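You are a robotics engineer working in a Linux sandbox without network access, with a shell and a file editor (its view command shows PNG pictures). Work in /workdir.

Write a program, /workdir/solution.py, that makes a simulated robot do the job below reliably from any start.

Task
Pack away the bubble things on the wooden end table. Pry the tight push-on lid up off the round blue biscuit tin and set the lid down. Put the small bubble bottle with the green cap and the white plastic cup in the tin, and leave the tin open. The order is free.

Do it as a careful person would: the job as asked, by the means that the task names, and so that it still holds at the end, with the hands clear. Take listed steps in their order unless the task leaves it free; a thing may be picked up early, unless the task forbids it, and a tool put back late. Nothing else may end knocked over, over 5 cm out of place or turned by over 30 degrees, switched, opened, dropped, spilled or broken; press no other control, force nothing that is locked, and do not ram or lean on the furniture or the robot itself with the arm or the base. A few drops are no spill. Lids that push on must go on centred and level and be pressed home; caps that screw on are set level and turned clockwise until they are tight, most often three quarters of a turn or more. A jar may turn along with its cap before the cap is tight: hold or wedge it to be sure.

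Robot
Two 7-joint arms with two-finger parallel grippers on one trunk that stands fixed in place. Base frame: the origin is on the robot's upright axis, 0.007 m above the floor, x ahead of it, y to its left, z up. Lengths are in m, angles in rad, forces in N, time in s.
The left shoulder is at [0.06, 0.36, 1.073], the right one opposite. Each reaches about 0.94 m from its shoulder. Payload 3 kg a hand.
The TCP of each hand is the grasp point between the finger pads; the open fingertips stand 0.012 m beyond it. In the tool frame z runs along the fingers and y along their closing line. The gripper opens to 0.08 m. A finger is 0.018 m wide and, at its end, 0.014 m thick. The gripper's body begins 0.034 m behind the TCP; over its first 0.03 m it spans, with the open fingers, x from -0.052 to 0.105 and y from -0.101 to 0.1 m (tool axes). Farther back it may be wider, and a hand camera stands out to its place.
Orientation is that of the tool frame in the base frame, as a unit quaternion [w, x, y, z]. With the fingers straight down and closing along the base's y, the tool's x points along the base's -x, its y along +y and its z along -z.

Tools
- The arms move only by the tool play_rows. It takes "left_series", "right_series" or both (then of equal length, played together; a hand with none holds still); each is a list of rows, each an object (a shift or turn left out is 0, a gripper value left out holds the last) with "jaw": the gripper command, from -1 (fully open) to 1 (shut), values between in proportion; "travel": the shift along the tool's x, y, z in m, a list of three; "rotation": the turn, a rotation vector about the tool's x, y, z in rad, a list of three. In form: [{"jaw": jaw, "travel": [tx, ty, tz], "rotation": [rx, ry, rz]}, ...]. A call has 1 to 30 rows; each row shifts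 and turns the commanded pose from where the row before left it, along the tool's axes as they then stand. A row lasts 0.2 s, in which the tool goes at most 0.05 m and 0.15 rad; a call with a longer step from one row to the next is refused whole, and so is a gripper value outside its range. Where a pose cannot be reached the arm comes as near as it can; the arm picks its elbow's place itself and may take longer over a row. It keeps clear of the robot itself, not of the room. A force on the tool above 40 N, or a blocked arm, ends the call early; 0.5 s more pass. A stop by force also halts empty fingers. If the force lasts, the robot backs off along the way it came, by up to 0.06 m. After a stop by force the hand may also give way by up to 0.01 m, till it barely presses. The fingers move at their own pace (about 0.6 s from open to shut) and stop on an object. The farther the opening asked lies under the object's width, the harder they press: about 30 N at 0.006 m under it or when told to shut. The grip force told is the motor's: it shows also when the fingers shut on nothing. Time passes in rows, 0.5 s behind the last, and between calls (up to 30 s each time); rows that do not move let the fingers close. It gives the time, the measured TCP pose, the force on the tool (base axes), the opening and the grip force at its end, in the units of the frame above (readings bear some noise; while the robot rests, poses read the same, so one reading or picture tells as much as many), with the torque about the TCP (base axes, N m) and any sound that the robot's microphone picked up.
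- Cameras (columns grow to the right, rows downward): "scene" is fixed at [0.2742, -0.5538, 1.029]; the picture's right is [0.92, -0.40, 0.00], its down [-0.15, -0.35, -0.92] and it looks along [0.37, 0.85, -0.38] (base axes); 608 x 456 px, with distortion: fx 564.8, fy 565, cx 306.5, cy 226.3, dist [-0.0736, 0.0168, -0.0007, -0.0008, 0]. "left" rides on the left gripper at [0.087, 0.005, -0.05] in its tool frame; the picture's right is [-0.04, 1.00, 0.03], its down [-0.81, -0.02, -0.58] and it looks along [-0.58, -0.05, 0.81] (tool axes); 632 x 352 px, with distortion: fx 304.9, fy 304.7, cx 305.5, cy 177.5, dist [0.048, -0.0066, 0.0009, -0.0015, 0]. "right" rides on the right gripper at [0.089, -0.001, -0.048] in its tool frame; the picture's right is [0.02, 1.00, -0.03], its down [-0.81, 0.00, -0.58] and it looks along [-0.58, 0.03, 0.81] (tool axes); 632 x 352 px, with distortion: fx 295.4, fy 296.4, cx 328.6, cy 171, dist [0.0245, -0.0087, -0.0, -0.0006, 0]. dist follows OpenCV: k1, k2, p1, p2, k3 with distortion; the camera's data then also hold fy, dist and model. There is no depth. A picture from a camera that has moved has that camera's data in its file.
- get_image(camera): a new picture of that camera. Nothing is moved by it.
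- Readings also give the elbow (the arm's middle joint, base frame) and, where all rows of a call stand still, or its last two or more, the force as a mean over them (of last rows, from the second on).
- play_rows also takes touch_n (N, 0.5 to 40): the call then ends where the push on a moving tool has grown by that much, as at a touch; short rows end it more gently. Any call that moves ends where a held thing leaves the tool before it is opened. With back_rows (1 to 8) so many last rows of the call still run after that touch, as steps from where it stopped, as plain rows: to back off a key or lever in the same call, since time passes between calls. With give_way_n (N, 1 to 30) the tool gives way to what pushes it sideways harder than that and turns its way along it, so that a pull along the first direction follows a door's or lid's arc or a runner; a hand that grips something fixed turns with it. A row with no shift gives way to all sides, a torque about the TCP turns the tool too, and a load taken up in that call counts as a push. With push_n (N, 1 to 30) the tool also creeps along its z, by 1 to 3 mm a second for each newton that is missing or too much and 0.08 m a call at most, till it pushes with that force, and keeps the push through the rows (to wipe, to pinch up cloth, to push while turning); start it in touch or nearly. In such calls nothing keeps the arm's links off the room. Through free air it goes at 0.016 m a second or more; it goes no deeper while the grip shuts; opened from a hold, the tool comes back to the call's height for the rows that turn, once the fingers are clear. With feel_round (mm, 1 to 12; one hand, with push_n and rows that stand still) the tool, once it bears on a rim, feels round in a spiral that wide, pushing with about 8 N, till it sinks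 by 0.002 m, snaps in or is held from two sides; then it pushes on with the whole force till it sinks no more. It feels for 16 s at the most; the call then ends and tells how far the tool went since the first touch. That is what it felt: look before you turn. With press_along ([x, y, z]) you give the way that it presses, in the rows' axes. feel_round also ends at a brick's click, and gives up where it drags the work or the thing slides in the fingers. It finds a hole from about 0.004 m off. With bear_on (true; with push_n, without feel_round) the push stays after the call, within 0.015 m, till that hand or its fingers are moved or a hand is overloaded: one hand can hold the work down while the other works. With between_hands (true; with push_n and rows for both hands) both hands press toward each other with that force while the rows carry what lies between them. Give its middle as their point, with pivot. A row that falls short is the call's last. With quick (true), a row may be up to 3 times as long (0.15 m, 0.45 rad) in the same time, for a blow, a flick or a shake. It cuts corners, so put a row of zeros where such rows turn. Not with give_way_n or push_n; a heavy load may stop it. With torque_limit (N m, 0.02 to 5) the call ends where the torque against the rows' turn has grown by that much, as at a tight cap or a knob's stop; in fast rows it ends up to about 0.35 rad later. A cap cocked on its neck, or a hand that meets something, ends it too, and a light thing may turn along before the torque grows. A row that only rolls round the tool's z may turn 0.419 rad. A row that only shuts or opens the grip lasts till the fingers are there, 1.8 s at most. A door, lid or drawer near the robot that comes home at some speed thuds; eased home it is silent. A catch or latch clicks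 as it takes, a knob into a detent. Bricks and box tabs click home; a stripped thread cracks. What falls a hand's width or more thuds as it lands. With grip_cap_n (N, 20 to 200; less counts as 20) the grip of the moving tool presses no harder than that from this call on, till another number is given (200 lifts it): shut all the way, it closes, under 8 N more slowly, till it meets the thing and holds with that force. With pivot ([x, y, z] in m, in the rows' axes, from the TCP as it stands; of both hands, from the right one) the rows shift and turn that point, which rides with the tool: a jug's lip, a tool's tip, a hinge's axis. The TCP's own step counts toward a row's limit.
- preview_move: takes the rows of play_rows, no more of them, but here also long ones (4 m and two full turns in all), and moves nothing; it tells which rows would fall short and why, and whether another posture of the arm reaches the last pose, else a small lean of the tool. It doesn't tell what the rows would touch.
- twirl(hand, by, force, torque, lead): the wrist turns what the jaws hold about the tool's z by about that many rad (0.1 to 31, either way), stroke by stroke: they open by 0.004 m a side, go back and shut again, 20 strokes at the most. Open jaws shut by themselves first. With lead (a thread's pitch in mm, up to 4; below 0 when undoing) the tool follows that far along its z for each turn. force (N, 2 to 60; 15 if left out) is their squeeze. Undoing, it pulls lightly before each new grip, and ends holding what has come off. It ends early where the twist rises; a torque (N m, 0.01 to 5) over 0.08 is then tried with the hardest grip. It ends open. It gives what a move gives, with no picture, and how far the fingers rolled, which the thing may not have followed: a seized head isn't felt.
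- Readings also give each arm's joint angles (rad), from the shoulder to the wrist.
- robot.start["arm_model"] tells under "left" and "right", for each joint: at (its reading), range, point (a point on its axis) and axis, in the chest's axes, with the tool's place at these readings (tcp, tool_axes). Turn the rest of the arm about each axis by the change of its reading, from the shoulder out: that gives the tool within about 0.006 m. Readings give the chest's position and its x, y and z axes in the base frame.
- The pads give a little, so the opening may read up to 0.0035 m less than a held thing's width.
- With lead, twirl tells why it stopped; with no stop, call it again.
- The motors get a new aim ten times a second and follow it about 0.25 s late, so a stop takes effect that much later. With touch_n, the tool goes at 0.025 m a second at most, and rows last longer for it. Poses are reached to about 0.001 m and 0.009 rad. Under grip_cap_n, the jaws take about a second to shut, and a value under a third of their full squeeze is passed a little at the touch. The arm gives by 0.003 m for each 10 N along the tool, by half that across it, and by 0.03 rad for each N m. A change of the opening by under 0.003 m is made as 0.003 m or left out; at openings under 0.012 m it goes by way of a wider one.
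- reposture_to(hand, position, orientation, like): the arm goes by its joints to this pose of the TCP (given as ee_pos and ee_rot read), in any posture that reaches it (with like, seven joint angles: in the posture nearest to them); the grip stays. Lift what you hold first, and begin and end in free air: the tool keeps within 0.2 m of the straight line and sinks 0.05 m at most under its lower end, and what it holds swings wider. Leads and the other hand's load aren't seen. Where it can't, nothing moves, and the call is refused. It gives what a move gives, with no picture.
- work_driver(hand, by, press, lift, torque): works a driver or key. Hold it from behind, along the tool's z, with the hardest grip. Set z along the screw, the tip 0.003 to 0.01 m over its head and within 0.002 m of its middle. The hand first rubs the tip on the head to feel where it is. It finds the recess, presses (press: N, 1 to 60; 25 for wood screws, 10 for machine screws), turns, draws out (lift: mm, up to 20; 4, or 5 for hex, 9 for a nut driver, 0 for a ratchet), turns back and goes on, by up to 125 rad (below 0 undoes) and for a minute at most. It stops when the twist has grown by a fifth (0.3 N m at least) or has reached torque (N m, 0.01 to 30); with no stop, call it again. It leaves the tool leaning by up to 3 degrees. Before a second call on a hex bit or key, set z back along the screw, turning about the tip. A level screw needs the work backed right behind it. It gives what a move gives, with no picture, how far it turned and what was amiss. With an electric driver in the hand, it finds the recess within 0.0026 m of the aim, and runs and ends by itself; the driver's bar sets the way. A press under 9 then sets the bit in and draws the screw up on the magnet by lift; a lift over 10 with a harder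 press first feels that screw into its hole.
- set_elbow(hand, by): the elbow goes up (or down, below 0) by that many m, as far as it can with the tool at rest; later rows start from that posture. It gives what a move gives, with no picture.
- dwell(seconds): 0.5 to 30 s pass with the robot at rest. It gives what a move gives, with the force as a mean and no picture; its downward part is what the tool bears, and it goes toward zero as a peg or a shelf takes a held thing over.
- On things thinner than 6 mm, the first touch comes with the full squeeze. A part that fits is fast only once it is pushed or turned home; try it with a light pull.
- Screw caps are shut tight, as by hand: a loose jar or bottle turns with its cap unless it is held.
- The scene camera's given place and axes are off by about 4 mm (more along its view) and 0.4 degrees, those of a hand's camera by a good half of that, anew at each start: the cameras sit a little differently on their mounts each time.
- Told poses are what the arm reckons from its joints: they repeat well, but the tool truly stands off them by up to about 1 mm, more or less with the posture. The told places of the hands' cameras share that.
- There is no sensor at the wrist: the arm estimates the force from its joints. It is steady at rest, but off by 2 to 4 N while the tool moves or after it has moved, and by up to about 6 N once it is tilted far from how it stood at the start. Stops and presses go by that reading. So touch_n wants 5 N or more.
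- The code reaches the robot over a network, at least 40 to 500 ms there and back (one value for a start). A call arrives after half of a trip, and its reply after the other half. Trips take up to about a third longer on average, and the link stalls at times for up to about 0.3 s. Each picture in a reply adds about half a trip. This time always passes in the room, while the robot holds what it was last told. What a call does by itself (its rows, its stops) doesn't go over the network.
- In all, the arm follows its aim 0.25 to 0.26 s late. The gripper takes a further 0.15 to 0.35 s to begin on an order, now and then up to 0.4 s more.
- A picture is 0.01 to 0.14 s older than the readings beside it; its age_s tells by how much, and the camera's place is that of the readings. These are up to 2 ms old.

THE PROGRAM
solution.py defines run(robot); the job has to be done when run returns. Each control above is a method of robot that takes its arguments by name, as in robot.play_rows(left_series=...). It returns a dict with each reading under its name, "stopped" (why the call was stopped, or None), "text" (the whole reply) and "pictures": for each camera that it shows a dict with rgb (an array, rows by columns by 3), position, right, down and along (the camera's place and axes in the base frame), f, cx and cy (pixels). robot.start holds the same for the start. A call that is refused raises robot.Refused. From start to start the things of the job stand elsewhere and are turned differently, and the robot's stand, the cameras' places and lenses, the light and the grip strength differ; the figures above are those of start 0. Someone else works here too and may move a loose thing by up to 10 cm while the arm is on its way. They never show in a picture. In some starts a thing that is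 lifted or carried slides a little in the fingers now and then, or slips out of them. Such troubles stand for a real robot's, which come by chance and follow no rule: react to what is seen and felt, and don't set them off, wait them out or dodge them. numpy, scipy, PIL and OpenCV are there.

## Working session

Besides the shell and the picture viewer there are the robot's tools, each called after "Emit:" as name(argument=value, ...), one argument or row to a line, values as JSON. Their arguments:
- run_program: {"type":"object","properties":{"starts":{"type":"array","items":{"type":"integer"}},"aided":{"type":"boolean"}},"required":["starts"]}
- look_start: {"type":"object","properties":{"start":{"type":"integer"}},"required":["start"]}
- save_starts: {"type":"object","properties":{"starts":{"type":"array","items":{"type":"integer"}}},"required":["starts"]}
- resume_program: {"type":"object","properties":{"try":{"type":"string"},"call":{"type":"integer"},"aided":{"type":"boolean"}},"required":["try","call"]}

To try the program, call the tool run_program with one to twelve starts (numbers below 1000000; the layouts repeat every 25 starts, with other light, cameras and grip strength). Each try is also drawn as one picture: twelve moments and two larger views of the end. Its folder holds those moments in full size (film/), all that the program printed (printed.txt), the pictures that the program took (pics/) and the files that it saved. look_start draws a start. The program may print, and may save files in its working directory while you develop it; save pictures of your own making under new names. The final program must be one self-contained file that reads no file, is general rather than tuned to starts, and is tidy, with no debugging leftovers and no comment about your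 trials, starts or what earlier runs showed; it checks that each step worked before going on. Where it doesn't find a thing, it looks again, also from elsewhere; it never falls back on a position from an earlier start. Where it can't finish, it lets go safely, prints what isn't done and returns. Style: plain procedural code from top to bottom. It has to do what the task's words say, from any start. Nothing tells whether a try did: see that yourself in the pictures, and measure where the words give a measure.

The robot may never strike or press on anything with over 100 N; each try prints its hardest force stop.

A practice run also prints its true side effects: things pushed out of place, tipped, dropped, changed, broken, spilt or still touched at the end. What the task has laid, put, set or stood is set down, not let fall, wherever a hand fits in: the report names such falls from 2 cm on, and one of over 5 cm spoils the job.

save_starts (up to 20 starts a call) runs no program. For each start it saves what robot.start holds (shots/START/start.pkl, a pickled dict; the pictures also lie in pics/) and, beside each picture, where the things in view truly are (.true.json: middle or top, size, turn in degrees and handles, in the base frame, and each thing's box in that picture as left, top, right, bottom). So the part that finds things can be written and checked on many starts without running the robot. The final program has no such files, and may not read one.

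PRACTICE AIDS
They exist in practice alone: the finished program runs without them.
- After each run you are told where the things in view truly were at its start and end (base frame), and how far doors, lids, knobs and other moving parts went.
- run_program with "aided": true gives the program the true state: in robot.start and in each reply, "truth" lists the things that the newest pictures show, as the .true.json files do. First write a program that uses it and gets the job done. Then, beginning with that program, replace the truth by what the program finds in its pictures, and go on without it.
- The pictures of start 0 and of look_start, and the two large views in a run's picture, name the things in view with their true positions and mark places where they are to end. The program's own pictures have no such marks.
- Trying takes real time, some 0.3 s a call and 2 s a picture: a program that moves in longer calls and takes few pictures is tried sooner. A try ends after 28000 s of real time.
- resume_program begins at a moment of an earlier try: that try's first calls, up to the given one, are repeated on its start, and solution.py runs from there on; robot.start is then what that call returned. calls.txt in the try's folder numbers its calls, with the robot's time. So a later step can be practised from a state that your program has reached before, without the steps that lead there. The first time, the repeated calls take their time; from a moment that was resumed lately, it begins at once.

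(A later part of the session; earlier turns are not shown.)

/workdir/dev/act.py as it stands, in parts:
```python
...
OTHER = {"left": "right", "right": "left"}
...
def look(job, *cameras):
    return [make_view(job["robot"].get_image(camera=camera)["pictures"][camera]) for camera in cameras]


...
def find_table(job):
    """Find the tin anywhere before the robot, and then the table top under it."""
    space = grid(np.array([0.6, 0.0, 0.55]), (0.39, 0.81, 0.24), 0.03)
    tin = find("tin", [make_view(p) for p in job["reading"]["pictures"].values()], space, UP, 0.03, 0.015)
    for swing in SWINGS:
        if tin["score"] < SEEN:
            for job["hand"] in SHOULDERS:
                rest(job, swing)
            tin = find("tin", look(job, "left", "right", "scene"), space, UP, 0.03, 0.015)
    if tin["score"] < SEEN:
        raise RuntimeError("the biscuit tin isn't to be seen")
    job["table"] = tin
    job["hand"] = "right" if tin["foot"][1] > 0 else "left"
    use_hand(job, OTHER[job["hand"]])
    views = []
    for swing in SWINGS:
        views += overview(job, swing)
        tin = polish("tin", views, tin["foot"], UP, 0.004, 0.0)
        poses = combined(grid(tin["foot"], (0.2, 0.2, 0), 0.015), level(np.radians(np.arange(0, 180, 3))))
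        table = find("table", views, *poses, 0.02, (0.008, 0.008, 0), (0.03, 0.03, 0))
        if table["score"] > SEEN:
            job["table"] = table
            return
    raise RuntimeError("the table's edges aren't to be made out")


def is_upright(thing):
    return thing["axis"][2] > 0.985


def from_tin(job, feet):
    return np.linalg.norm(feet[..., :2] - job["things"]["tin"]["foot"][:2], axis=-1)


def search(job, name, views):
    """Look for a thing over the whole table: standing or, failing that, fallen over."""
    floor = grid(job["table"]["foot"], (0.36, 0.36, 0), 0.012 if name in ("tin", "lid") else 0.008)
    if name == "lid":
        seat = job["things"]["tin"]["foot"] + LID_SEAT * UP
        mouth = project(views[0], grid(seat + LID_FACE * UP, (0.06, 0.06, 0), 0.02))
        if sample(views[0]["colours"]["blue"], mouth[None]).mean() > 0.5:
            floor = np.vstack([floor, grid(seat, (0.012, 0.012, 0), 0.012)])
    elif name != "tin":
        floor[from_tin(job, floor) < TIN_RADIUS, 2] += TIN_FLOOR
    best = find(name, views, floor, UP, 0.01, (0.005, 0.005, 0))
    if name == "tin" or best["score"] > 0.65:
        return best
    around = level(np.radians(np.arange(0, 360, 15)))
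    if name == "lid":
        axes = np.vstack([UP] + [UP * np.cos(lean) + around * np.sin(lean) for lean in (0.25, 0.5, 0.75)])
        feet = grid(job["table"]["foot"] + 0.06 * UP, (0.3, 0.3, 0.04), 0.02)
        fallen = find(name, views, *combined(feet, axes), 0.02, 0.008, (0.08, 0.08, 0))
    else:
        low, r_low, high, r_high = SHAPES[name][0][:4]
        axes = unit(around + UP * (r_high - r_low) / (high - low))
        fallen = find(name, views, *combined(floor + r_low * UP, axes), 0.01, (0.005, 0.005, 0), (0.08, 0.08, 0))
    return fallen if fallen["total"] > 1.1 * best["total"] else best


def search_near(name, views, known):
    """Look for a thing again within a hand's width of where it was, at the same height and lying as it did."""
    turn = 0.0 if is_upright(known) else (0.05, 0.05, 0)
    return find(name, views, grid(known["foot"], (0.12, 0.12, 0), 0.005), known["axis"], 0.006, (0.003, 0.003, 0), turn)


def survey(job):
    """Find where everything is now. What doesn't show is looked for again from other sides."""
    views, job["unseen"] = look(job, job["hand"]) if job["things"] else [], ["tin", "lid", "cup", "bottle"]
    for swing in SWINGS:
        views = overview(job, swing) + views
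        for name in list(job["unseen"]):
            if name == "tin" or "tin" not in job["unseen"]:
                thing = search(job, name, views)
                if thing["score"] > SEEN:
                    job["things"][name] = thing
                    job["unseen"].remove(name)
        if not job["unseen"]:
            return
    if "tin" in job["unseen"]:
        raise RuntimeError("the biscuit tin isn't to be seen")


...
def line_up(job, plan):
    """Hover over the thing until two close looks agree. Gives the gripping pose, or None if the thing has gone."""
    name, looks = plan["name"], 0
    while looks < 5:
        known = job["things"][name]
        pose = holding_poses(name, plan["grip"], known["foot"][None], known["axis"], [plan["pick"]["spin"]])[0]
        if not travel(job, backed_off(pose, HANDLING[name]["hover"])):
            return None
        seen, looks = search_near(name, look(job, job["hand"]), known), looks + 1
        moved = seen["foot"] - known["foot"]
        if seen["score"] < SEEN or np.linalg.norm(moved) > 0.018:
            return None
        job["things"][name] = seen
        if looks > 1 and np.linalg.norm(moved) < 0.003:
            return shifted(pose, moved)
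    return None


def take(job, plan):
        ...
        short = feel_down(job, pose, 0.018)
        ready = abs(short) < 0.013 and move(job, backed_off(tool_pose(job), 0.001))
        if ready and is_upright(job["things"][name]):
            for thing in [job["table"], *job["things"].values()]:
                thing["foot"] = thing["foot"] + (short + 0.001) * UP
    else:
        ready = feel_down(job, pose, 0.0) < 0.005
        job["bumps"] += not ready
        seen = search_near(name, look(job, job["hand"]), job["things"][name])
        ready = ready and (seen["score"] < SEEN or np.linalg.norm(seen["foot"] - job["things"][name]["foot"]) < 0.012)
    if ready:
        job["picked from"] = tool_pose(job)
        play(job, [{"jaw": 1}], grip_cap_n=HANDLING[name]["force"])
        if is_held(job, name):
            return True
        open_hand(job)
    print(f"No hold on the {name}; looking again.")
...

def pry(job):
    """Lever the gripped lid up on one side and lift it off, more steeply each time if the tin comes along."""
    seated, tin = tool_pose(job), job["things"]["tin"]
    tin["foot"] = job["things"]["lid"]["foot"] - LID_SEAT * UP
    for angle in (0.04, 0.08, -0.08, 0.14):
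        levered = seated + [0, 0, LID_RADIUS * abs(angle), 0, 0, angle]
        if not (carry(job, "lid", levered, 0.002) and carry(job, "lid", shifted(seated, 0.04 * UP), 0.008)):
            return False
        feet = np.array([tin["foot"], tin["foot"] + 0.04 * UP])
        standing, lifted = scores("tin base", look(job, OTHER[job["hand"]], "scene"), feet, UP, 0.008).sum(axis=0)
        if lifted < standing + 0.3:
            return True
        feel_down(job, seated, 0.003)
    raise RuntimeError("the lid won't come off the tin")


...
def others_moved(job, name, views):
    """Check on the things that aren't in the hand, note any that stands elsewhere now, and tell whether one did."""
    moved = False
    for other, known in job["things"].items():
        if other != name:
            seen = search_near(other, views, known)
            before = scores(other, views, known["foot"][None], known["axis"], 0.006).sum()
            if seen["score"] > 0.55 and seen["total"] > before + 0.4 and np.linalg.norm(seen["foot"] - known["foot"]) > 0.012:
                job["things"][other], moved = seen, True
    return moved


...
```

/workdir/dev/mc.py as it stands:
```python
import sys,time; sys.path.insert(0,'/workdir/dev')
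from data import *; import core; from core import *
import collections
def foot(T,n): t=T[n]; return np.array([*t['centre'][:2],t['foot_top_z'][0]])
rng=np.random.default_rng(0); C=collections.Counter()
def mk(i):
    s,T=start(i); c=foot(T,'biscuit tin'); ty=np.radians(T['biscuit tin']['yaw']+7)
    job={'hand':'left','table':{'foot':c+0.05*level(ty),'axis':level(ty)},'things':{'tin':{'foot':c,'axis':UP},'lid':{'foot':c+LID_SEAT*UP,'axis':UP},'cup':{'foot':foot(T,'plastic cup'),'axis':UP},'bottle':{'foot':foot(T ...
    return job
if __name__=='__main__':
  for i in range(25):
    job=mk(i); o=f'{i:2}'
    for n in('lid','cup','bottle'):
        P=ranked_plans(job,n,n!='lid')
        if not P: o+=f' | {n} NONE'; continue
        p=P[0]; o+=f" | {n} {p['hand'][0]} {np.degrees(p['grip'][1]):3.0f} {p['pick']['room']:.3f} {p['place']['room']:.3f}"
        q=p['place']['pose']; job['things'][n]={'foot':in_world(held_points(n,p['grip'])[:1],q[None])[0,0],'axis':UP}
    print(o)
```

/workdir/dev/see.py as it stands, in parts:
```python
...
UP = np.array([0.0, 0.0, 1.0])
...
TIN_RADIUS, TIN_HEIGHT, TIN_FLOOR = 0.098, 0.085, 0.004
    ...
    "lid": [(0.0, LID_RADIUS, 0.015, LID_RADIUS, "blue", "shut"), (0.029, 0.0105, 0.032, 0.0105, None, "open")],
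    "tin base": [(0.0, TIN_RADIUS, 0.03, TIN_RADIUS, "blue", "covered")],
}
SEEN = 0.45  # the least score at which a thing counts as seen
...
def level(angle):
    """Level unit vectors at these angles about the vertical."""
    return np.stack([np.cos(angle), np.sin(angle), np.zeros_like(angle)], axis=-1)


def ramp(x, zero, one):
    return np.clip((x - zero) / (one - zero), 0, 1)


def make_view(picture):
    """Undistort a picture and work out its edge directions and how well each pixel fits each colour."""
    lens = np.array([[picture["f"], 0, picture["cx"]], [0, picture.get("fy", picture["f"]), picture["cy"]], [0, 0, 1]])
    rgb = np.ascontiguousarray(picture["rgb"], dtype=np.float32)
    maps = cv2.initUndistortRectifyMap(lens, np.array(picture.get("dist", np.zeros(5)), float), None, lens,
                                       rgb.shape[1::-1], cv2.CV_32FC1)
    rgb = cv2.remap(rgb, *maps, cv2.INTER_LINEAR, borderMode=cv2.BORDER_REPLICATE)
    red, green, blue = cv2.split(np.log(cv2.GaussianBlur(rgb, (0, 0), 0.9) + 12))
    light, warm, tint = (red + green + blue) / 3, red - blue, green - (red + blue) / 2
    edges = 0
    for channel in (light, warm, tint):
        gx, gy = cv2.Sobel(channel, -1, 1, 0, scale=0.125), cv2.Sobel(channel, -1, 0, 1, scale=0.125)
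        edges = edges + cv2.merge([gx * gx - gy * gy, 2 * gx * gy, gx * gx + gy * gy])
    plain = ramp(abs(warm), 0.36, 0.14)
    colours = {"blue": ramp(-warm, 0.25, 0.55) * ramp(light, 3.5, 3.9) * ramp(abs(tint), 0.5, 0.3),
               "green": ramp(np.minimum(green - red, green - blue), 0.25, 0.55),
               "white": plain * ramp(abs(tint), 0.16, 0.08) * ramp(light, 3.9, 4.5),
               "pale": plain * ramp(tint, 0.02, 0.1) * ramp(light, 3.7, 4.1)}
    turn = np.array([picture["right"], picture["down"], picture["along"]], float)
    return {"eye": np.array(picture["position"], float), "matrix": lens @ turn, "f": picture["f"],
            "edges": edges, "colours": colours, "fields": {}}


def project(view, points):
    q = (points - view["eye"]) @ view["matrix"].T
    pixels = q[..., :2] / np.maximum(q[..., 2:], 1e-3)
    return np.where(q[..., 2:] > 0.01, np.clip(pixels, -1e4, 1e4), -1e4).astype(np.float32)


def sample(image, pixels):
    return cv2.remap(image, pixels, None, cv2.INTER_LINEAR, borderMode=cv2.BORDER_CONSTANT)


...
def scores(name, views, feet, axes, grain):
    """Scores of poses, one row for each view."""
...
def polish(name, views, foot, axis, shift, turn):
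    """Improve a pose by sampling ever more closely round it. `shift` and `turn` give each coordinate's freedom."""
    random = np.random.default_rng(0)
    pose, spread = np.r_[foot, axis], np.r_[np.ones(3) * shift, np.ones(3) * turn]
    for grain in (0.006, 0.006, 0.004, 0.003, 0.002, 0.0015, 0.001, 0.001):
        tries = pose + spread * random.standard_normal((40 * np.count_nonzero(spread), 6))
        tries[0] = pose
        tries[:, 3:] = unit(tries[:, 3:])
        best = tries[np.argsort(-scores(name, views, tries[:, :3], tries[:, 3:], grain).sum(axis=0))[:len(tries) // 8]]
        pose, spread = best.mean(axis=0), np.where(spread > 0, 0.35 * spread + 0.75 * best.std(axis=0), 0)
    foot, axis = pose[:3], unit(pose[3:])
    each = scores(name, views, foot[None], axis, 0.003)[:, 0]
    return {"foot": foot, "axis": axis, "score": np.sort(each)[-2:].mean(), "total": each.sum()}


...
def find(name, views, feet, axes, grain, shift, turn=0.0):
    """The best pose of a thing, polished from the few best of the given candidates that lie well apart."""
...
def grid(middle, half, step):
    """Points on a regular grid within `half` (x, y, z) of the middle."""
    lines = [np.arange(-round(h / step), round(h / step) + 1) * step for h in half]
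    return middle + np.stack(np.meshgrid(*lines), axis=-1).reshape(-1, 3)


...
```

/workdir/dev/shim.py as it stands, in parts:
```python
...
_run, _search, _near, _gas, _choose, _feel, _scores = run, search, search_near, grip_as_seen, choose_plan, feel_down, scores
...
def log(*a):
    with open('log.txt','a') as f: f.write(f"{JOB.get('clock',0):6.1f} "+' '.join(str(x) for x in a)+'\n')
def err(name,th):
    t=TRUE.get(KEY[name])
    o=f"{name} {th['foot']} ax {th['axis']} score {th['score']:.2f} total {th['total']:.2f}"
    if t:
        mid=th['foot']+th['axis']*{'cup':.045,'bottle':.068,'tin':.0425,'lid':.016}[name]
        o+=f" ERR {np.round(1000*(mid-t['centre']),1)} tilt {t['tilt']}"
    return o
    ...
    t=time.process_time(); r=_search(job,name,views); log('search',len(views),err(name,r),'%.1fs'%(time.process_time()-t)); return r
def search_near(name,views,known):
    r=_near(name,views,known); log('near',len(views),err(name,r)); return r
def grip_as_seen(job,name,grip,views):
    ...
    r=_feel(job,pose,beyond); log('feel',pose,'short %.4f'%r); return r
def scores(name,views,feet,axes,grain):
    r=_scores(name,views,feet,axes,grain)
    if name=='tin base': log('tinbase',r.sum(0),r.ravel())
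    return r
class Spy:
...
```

```bash
cd /workdir && cp dev/see.py dev/see_v1.py && cp dev/act.py dev/act_v1.py && python3 - <<'E'
import re
s=open('dev/see.py').read(); a=open('dev/act.py').read(); h=open('dev/shim.py').read()
def rep(t,o,n):
    assert t.count(o)==1,(t.count(o),o); return t.replace(o,n)
s=rep(s,'''    "tin base": [(0.0, TIN_RADIUS, 0.03, TIN_RADIUS, "blue", "covered")],\n''','''    "cup's rim": [(0.088, 0.0333, 0.090, 0.0335, "white", "open")],  # all that shows of it in the tin\n''')
s=rep(s,'''    colours = {"blue": ramp''','''    colours = {"bluish": ramp(-warm, 0.1, 0.35),\n               "blue": ramp''')
s=rep(s,'''return {"foot": foot, "axis": axis, "score"''','''return {"shape": name, "foot": foot, "axis": axis, "score"''')
a=rep(a,'''(0.008, 0.008, 0), (0.03, 0.03, 0))
        if table["score"] > SEEN:
''','''(0.008, 0.008, 0.004), (0.03, 0.03, 0))
        if table["score"] > SEEN:
            table["foot"][2] = (table["foot"][2] + tin["foot"][2]) / 2
''')
a=rep(a,'''    elif name != "tin":
        floor[from_tin(job, floor) < TIN_RADIUS, 2] += TIN_FLOOR
    best = find(name, views, floor, UP, 0.01, (0.005, 0.005, 0))
''','''    elif name != "tin":
        floor[from_tin(job, floor) < TIN_RADIUS, 2] += TIN_FLOOR
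    best = find(name, views, floor, UP, 0.01, (0.005, 0.005, 0))
    if name == "cup" and (best["score"] < 0.65 or from_tin(job, best["foot"]) < 0.12):
        apart = from_tin(job, floor)
        best = max(find("cup", views, floor[apart > 0.12], UP, 0.01, (0.005, 0.005, 0)),
                   find("cup's rim", views, floor[apart < 0.065], UP, 0.01, (0.004, 0.004, 0)), key=lambda t: t["total"])
''')
a=rep(a,'''def search_near(name, views, known):
    """Look for a thing again within a hand's width of where it was, at the same height and lying as it did."""
    turn = 0.0 if is_upright(known) else (0.05, 0.05, 0)
    return find(name, views, grid(known["foot"], (0.12, 0.12, 0), 0.005), known["axis"], 0.006, (0.003, 0.003, 0), turn)
''','''def search_near(views, known):
    """Look for a thing again within a hand's width of where it was, at the same height and lying as it did."""
    feet = grid(known["foot"], (0.12, 0.12, 0), 0.005)
    shift = (0.003, 0.003, 0.004 if known["shape"] == "lid" else 0)
    seen = find(known["shape"], views, feet, known["axis"], 0.006, shift, 0.0 if is_upright(known) else (0.05, 0.05, 0))
    if is_upright(known):
        seen["foot"][2] = known["foot"][2]
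    return seen
''')
a=rep(a,'''views, job["unseen"] = look(job, job["hand"]) if job["things"] else [], [''','''views, job["unseen"] = [], [''')
a=rep(a,'search_near(name, look(job, job["hand"]), known)','search_near(look(job, job["hand"]), known)')
a=rep(a,'search_near(name, look(job, job["hand"]), job["things"][name])','search_near(look(job, job["hand"]), job["things"][name])')
a=rep(a,'search_near(other, views, known)','search_near(views, known)')
a=rep(a,'scores(other, views, known["foot"][None]','scores(known["shape"], views, known["foot"][None]')
a=rep(a,'''        feet = np.array([tin["foot"], tin["foot"] + 0.04 * UP])
        standing, lifted = scores("tin base", look(job, OTHER[job["hand"]], "scene"), feet, UP, 0.008).sum(axis=0)
        if lifted < standing + 0.3:
            return True
''','''        if any(tin_stands(view, tin["foot"]) for view in look(job, OTHER[job["hand"]], "scene")):
            return True
''')
a=rep(a,'''def pry(job):''','''def tin_stands(view, foot):
    """Whether the view shows the tin's blue wall just above the table."""
    sight = view["eye"] - foot
    wall = foot + TIN_RADIUS * level(np.arctan2(sight[1], sight[0]) + np.linspace(-0.8, 0.8, 15)) + 0.02 * UP
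    return sample(view["colours"]["bluish"], project(view, wall)[None]).mean() > 0.4


def pry(job):''')
h=rep(h,'''def search_near(name,views,known):
    r=_near(name,views,known); log('near',len(views),err(name,r)); return r''','''def search_near(views,known):
    r=_near(views,known); log('near',len(views),err(known['shape'][:3].replace('bot','bottle'),r)); return r''')
h=rep(h,'''def scores(name,views,feet,axes,grain):
    r=_scores(name,views,feet,axes,grain)
    if name=='tin base': log('tinbase',r.sum(0),r.ravel())
    return r''','''_ts=tin_stands
def tin_stands(view,foot):
    r=_ts(view,foot); log('stands',r,_ts(view,foot-0.04*UP)); return r''')
open('dev/see.py','w').write(s); open('dev/act.py','w').write(a); open('dev/shim.py','w').write(h)
E
cat > dev/build.sh <<'E'
cd /workdir; cat dev/see.py dev/act.py > dev/core.py; cat dev/core.py dev/shim.py $1 > solution.py; python3 -m pyflakes dev/core.py 2>/dev/null; python3 -c "import ast;ast.parse(open('solution.py').read())"
E
bash dev/build.sh; python3 dev/mc.py
```

```text
 0 | lid l   0 0.020 0.009 | cup l   8 0.020 0.018 | bottle l   0 0.020 0.018
 1 | lid l   0 0.020 0.009 | cup l   8 0.019 0.018 | bottle l   0 0.020 0.018
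 2 | lid l   0 0.020 0.010 | cup l   8 0.020 0.018 | bottle l   0 0.020 0.018
 3 | lid l  12 0.020 0.017 | cup l   8 0.020 0.018 | bottle l  16 0.020 0.018
 4 | lid l   0 0.020 0.010 | cup l  16 0.017 0.011 | bottle l   0 0.020 0.018
 5 | lid l   0 0.020 0.010 | cup r   0 0.006 0.016 | bottle l   0 0.020 0.018
 6 | lid l   0 0.020 0.019 | cup l   8 0.020 0.018 | bottle l  16 0.020 0.018
 7 | lid l   0 0.020 0.009 | cup r   8 0.020 0.014 | bottle l   0 0.020 0.018
 8 | lid l  12 0.020 0.017 | cup r   0 0.020 0.016 | bottle l   0 0.020 0.018
 9 | lid r   0 0.020 0.019 | cup r -12 0.020 0.019 | bottle r   0 0.020 0.018
10 | lid l   0 0.020 0.010 | cup r   0 0.020 0.016 | bottle l   0 0.020 0.018
11 | lid l   0 0.020 0.010 | cup r   0 0.020 0.016 | bottle l  16 0.020 0.018
12 | lid l   0 0.020 0.009 | cup l   8 0.020 0.018 | bottle l   0 0.020 0.018
13 | lid l   0 0.020 0.009 | cup l   8 0.020 0.018 | bottle l   0 0.020 0.018
14 | lid l   0 0.020 0.010 | cup l   8 0.020 0.018 | bottle l  16 0.020 0.018
15 | lid l   0 0.020 0.010 | cup l   8 0.020 0.018 | bottle r   0 0.020 0.018
16 | lid l   0 0.020 0.009 | cup r   8 0.020 0.014 | bottle l   0 0.020 0.018
17 | lid l   0 0.020 0.009 | cup r   8 0.020 0.014 | bottle l   0 0.020 0.018
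18 | lid l   0 0.020 0.008 | cup l   8 0.002 0.018 | bottle l   0 0.020 0.018
19 | lid l   0 0.020 0.008 | cup l   8 0.020 0.018 | bottle r   0 0.020 0.018
20 | lid l   0 0.020 0.010 | cup l   8 0.020 0.018 | bottle l   8 0.020 0.018
21 | lid l   0 0.020 0.010 | cup r   0 0.020 0.016 | bottle r   8 0.020 0.018
22 | lid l  12 0.020 0.017 | cup l   8 0.020 0.018 | bottle l   0 0.020 0.018
23 | lid l   0 0.020 0.014 | cup l  16 0.018 0.011 | bottle l   0 0.020 0.018
24 | lid l   0 0.020 0.010 | cup r  16 0.008 0.011 | bottle l   8 0.019 0.018
```

Emit:
run_program(
  starts=[218,219,220,221,222,223,224,205,211,212,213,214],
  aided=true,
)

```text
start 218: the program ran to its end; ended at 102 s after 87 calls; force stops 0; side effects: none; picture: runs/011_start218/film.png
truly, at the start (base frame, m): biscuit tin middle [0.64, 0.17, 0.567], turned -41.0 degrees; bubble bottle middle [0.684, -0.036, 0.592], turned 130.0 degrees; plastic cup middle [0.615, -0.114, 0.57], turned 50.0 degrees; bubble bottle cap middle [0.684, -0.036, 0.652], turned 130.0 degrees; lid middle [0.64, 0.17, 0.612], turned -41.0 degrees
truly, at the end (base frame, m): biscuit tin middle [0.639, 0.168, 0.567], turned -41.0 degrees; bubble bottle middle [0.661, 0.135, 0.596], turned 139.0 degrees; plastic cup middle [0.602, 0.198, 0.574], turned 119.0 degrees; bubble bottle cap middle [0.661, 0.135, 0.656], turned 139.0 degrees; lid middle [0.455, 0.068, 0.541], turned -62.0 degrees
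Set the lid down on the table.
Set the bottle down in the tin.
Set the cup down in the tin.
Done: the lid lies on the table, and the cup and the bottle stand in the open tin.

start 219: the program ran to its end; ended at 104 s after 90 calls; force stops 0; side effects: none; picture: runs/011_start219/film.png
truly, at the start (base frame, m): biscuit tin middle [0.68, 0.057, 0.57], turned -51.0 degrees; bubble bottle middle [0.771, -0.146, 0.595], turned -29.0 degrees; plastic cup middle [0.585, -0.123, 0.573], turned 63.0 degrees; lid middle [0.68, 0.057, 0.615], turned -51.0 degrees; bubble bottle cap middle [0.771, -0.146, 0.655], turned -29.0 degrees
truly, at the end (base frame, m): biscuit tin middle [0.681, 0.059, 0.57], turned -51.0 degrees; bubble bottle middle [0.632, 0.058, 0.599], turned -9.0 degrees; plastic cup middle [0.716, 0.044, 0.577], turned 83.0 degrees; bubble bottle cap middle [0.632, 0.058, 0.659], turned -9.0 degrees; lid middle [0.48, -0.006, 0.544], turned -61.0 degrees
Set the lid down on the table.
Set the cup down in the tin.
Set the bottle down in the tin.
Done: the lid lies on the table, and the cup and the bottle stand in the open tin.

start 220: the program ran to its end; ended at 105 s after 85 calls; force stops 0; side effects: none; picture: runs/011_start220/film.png
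truly, at the start (base frame, m): biscuit tin middle [0.587, 0.128, 0.581], turned -44.0 degrees; bubble bottle middle [0.8, 0.108, 0.606], turned 149.0 degrees; plastic cup middle [0.647, -0.076, 0.584], turned -101.0 degrees; lid middle [0.587, 0.128, 0.626], turned -44.0 degrees; bubble bottle cap middle [0.8, 0.108, 0.666], turned 149.0 degrees
truly, at the end (base frame, m): biscuit tin middle [0.588, 0.131, 0.581], turned -44.0 degrees; bubble bottle middle [0.55, 0.163, 0.61], turned 150.0 degrees; plastic cup middle [0.626, 0.119, 0.588], turned -92.0 degrees; bubble bottle cap middle [0.55, 0.163, 0.67], turned 150.0 degrees; lid middle [0.393, 0.052, 0.555], turned -64.0 degrees
truly, parts that move: recliner sofa door side release lever turns from 0 (shut) to 35 (open) degrees: -0 at the start, -0 to -0 on the way, -0 at the end
Set the lid down on the table.
Set the cup down in the tin.
Set the bottle down in the tin.
Done: the lid lies on the table, and the cup and the bottle stand in the open tin.

start 221: the program ran to its end; ended at 116 s after 98 calls; force stops 0; side effects: none; picture: runs/011_start221/film.png
truly, at the start (base frame, m): biscuit tin middle [0.632, 0.079, 0.572], turned -46.0 degrees; bubble bottle middle [0.736, -0.105, 0.597], turned 19.0 degrees; plastic cup middle [0.656, -0.167, 0.574], turned -113.0 degrees; bubble bottle cap middle [0.736, -0.105, 0.657], turned 19.0 degrees; lid middle [0.632, 0.079, 0.617], turned -46.0 degrees
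truly, at the end (base frame, m): biscuit tin middle [0.63, 0.077, 0.572], turned -46.0 degrees; bubble bottle middle [0.676, 0.076, 0.601], turned 40.0 degrees; plastic cup middle [0.597, 0.05, 0.578], turned -152.0 degrees; bubble bottle cap middle [0.676, 0.076, 0.661], turned 40.0 degrees; lid middle [0.432, 0.005, 0.546], turned -56.0 degrees
Set the lid down on the table.
The cup isn't where it was seen; looking again.
Set the cup down in the tin.
Set the bottle down in the tin.
Done: the lid lies on the table, and the cup and the bottle stand in the open tin.

start 222: the program ran to its end; ended at 124 s after 105 calls; force stops 0; side effects: none; picture: runs/011_start222/film.png
truly, at the start (base frame, m): biscuit tin middle [0.599, 0.208, 0.577], turned -40.0 degrees; bubble bottle middle [0.704, 0.034, 0.603], turned 76.0 degrees; plastic cup middle [0.598, -0.025, 0.58], turned 153.0 degrees; bubble bottle cap middle [0.704, 0.034, 0.663], turned 76.0 degrees; lid middle [0.599, 0.208, 0.623], turned -40.0 degrees
truly, at the end (base frame, m): biscuit tin middle [0.6, 0.209, 0.577], turned -40.0 degrees; bubble bottle middle [0.646, 0.191, 0.607], turned 87.0 degrees; plastic cup middle [0.565, 0.221, 0.584], turned 133.0 degrees; bubble bottle cap middle [0.646, 0.191, 0.667], turned 87.0 degrees
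truly, parts that move: recliner sofa door side release lever turns from 0 (shut) to 35 (open) degrees: -0 at the start, -0 to -0 on the way, -0 at the end
The lid isn't where it was seen; looking again.
Set the lid down on the table.
Set the cup down in the tin.
Set the bottle down in the tin.
Done: the lid lies on the table, and the cup and the bottle stand in the open tin.

start 223: the program ran to its end; ended at 126 s after 90 calls; force stops 0; side effects: none; picture: runs/011_start223/film.png
truly, at the start (base frame, m): biscuit tin middle [0.596, 0.143, 0.577], turned -44.0 degrees; bubble bottle middle [0.72, -0.001, 0.602], turned -16.0 degrees; plastic cup middle [0.763, 0.077, 0.579], turned -180.0 degrees; lid middle [0.596, 0.143, 0.622], turned -44.0 degrees; bubble bottle cap middle [0.72, -0.001, 0.662], turned -16.0 degrees
truly, at the end (base frame, m): biscuit tin middle [0.596, 0.144, 0.577], turned -44.0 degrees; bubble bottle middle [0.643, 0.126, 0.606], turned -6.0 degrees; plastic cup middle [0.559, 0.157, 0.583], turned -121.0 degrees; bubble bottle cap middle [0.643, 0.126, 0.666], turned -6.0 degrees
truly, parts that move: recliner sofa door side release lever turns from 0 (shut) to 35 (open) degrees: -0 at the start, -0 to -0 on the way, -0 at the end
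Set the lid down on the table.
Set the cup down in the tin.
Set the bottle down in the tin.
Done: the lid lies on the table, and the cup and the bottle stand in the open tin.

start 224: the program ran to its end; ended at 110 s after 75 calls; force stops 0; side effects: none; picture: runs/011_start224/film.png
truly, at the start (base frame, m): biscuit tin middle [0.619, 0.048, 0.572], turned -50.0 degrees; bubble bottle middle [0.592, -0.206, 0.598], turned -146.0 degrees; plastic cup middle [0.763, -0.038, 0.575], turned -33.0 degrees; bubble bottle cap middle [0.592, -0.206, 0.658], turned -146.0 degrees; lid middle [0.619, 0.048, 0.618], turned -50.0 degrees
truly, at the end (base frame, m): biscuit tin middle [0.619, 0.048, 0.572], turned -50.0 degrees; bubble bottle middle [0.625, 0.007, 0.602], turned -117.0 degrees; plastic cup middle [0.805, 0.014, 0.575], turned -32.0 degrees; bubble bottle cap middle [0.625, 0.007, 0.662], turned -117.0 degrees
Set the lid down on the table.
The cup isn't where it was seen; looking again.
Set the bottle down in the tin.
Not done: the cup hasn't been set down in the tin.

start 205: the program ran to its end; ended at 135 s after 101 calls; force stops 0; side effects: none; picture: runs/011_start205/film.png
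truly, at the start (base frame, m): biscuit tin middle [0.619, 0.095, 0.582], turned -45.0 degrees; bubble bottle middle [0.666, -0.078, 0.608], turned 73.0 degrees; plastic cup middle [0.677, -0.231, 0.585], turned -161.0 degrees; bubble bottle cap middle [0.666, -0.078, 0.668], turned 73.0 degrees; lid middle [0.619, 0.095, 0.628], turned -45.0 degrees
truly, at the end (base frame, m): biscuit tin middle [0.619, 0.094, 0.582], turned -45.0 degrees; bubble bottle middle [0.666, 0.108, 0.612], turned 93.0 degrees; plastic cup middle [0.587, 0.066, 0.589], turned 163.0 degrees; bubble bottle cap middle [0.666, 0.108, 0.672], turned 93.0 degrees; lid middle [0.427, 0.012, 0.557], turned -55.0 degrees
Set the lid down on the table.
The cup isn't where it was seen; looking again.
Set the cup down in the tin.
Set the bottle down in the tin.
Done: the lid lies on the table, and the cup and the bottle stand in the open tin.

start 211: the program ran to its end; ended at 113 s after 87 calls; force stops 0; side effects: none; picture: runs/011_start211/film.png
truly, at the start (base frame, m): biscuit tin middle [0.657, 0.139, 0.575], turned -46.0 degrees; bubble bottle middle [0.778, 0.021, 0.6], turned 29.0 degrees; plastic cup middle [0.668, -0.115, 0.577], turned -164.0 degrees; lid middle [0.657, 0.139, 0.62], turned -46.0 degrees; bubble bottle cap middle [0.778, 0.021, 0.66], turned 29.0 degrees
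truly, at the end (base frame, m): biscuit tin middle [0.658, 0.142, 0.575], turned -46.0 degrees; bubble bottle middle [0.704, 0.158, 0.604], turned 39.0 degrees; plastic cup middle [0.626, 0.116, 0.581], turned -143.0 degrees; bubble bottle cap middle [0.704, 0.158, 0.664], turned 39.0 degrees; lid middle [0.465, 0.057, 0.549], turned -66.0 degrees
Set the lid down on the table.
Set the cup down in the tin.
Set the bottle down in the tin.
Done: the lid lies on the table, and the cup and the bottle stand in the open tin.

start 212: the program ran to its end; ended at 153 s after 99 calls; force stops 0; side effects: none; picture: runs/011_start212/film.png
truly, at the start (base frame, m): biscuit tin middle [0.572, 0.192, 0.575], turned -40.0 degrees; bubble bottle middle [0.728, 0.149, 0.6], turned 56.0 degrees; plastic cup middle [0.706, 0.003, 0.578], turned -11.0 degrees; lid middle [0.572, 0.192, 0.62], turned -40.0 degrees; bubble bottle cap middle [0.728, 0.149, 0.66], turned 56.0 degrees
truly, at the end (base frame, m): biscuit tin middle [0.572, 0.192, 0.575], turned -40.0 degrees; bubble bottle middle [0.608, 0.159, 0.604], turned 56.0 degrees; plastic cup middle [0.532, 0.205, 0.582], turned -90.0 degrees; bubble bottle cap middle [0.608, 0.159, 0.664], turned 56.0 degrees; lid middle [0.385, 0.094, 0.549], turned -60.0 degrees
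truly, parts that move: recliner sofa door side release lever turns from 0 (shut) to 35 (open) degrees: -0 at the start, -0 to -0 on the way, -0 at the end
Set the lid down on the table.
The cup isn't where it was seen; looking again.
Set the cup down in the tin.
Set the bottle down in the tin.
Done: the lid lies on the table, and the cup and the bottle stand in the open tin.

start 213: the program ran to its end; ended at 115 s after 85 calls; force stops 0; side effects: none; picture: runs/011_start213/film.png
truly, at the start (base frame, m): biscuit tin middle [0.627, 0.215, 0.567], turned -40.0 degrees; bubble bottle middle [0.724, 0.034, 0.592], turned 111.0 degrees; plastic cup middle [0.588, -0.022, 0.569], turned -77.0 degrees; lid middle [0.627, 0.215, 0.612], turned -40.0 degrees; bubble bottle cap middle [0.724, 0.034, 0.652], turned 111.0 degrees
truly, at the end (base frame, m): biscuit tin middle [0.627, 0.215, 0.567], turned -39.0 degrees; bubble bottle middle [0.588, 0.245, 0.596], turned 130.0 degrees; plastic cup middle [0.665, 0.201, 0.573], turned 13.0 degrees; bubble bottle cap middle [0.588, 0.245, 0.656], turned 130.0 degrees; lid middle [0.442, 0.118, 0.541], turned -60.0 degrees
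Set the lid down on the table.
Set the cup down in the tin.
Set the bottle down in the tin.
Done: the lid lies on the table, and the cup and the bottle stand in the open tin.

start 214: the program ran to its end; ended at 103 s after 87 calls; force stops 0; side effects: none; picture: runs/011_start214/film.png
truly, at the start (base frame, m): biscuit tin middle [0.58, 0.113, 0.572], turned -45.0 degrees; bubble bottle middle [0.808, 0.071, 0.598], turned 18.0 degrees; plastic cup middle [0.593, -0.108, 0.575], turned 74.0 degrees; lid middle [0.58, 0.113, 0.618], turned -45.0 degrees; bubble bottle cap middle [0.808, 0.071, 0.658], turned 18.0 degrees
truly, at the end (base frame, m): biscuit tin middle [0.58, 0.114, 0.572], turned -45.0 degrees; bubble bottle middle [0.532, 0.132, 0.602], turned 8.0 degrees; plastic cup middle [0.616, 0.102, 0.579], turned 94.0 degrees; bubble bottle cap middle [0.532, 0.132, 0.662], turned 8.0 degrees; lid middle [0.384, 0.037, 0.547], turned -65.0 degrees
truly, parts that move: recliner sofa door side release lever turns from 0 (shut) to 35 (open) degrees: -0 at the start, -0 to -0 on the way, -0 at the end
Set the lid down on the table.
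Set the cup down in the tin.
Set the bottle down in the tin.
Done: the lid lies on the table, and the cup and the bottle stand in the open tin.
```

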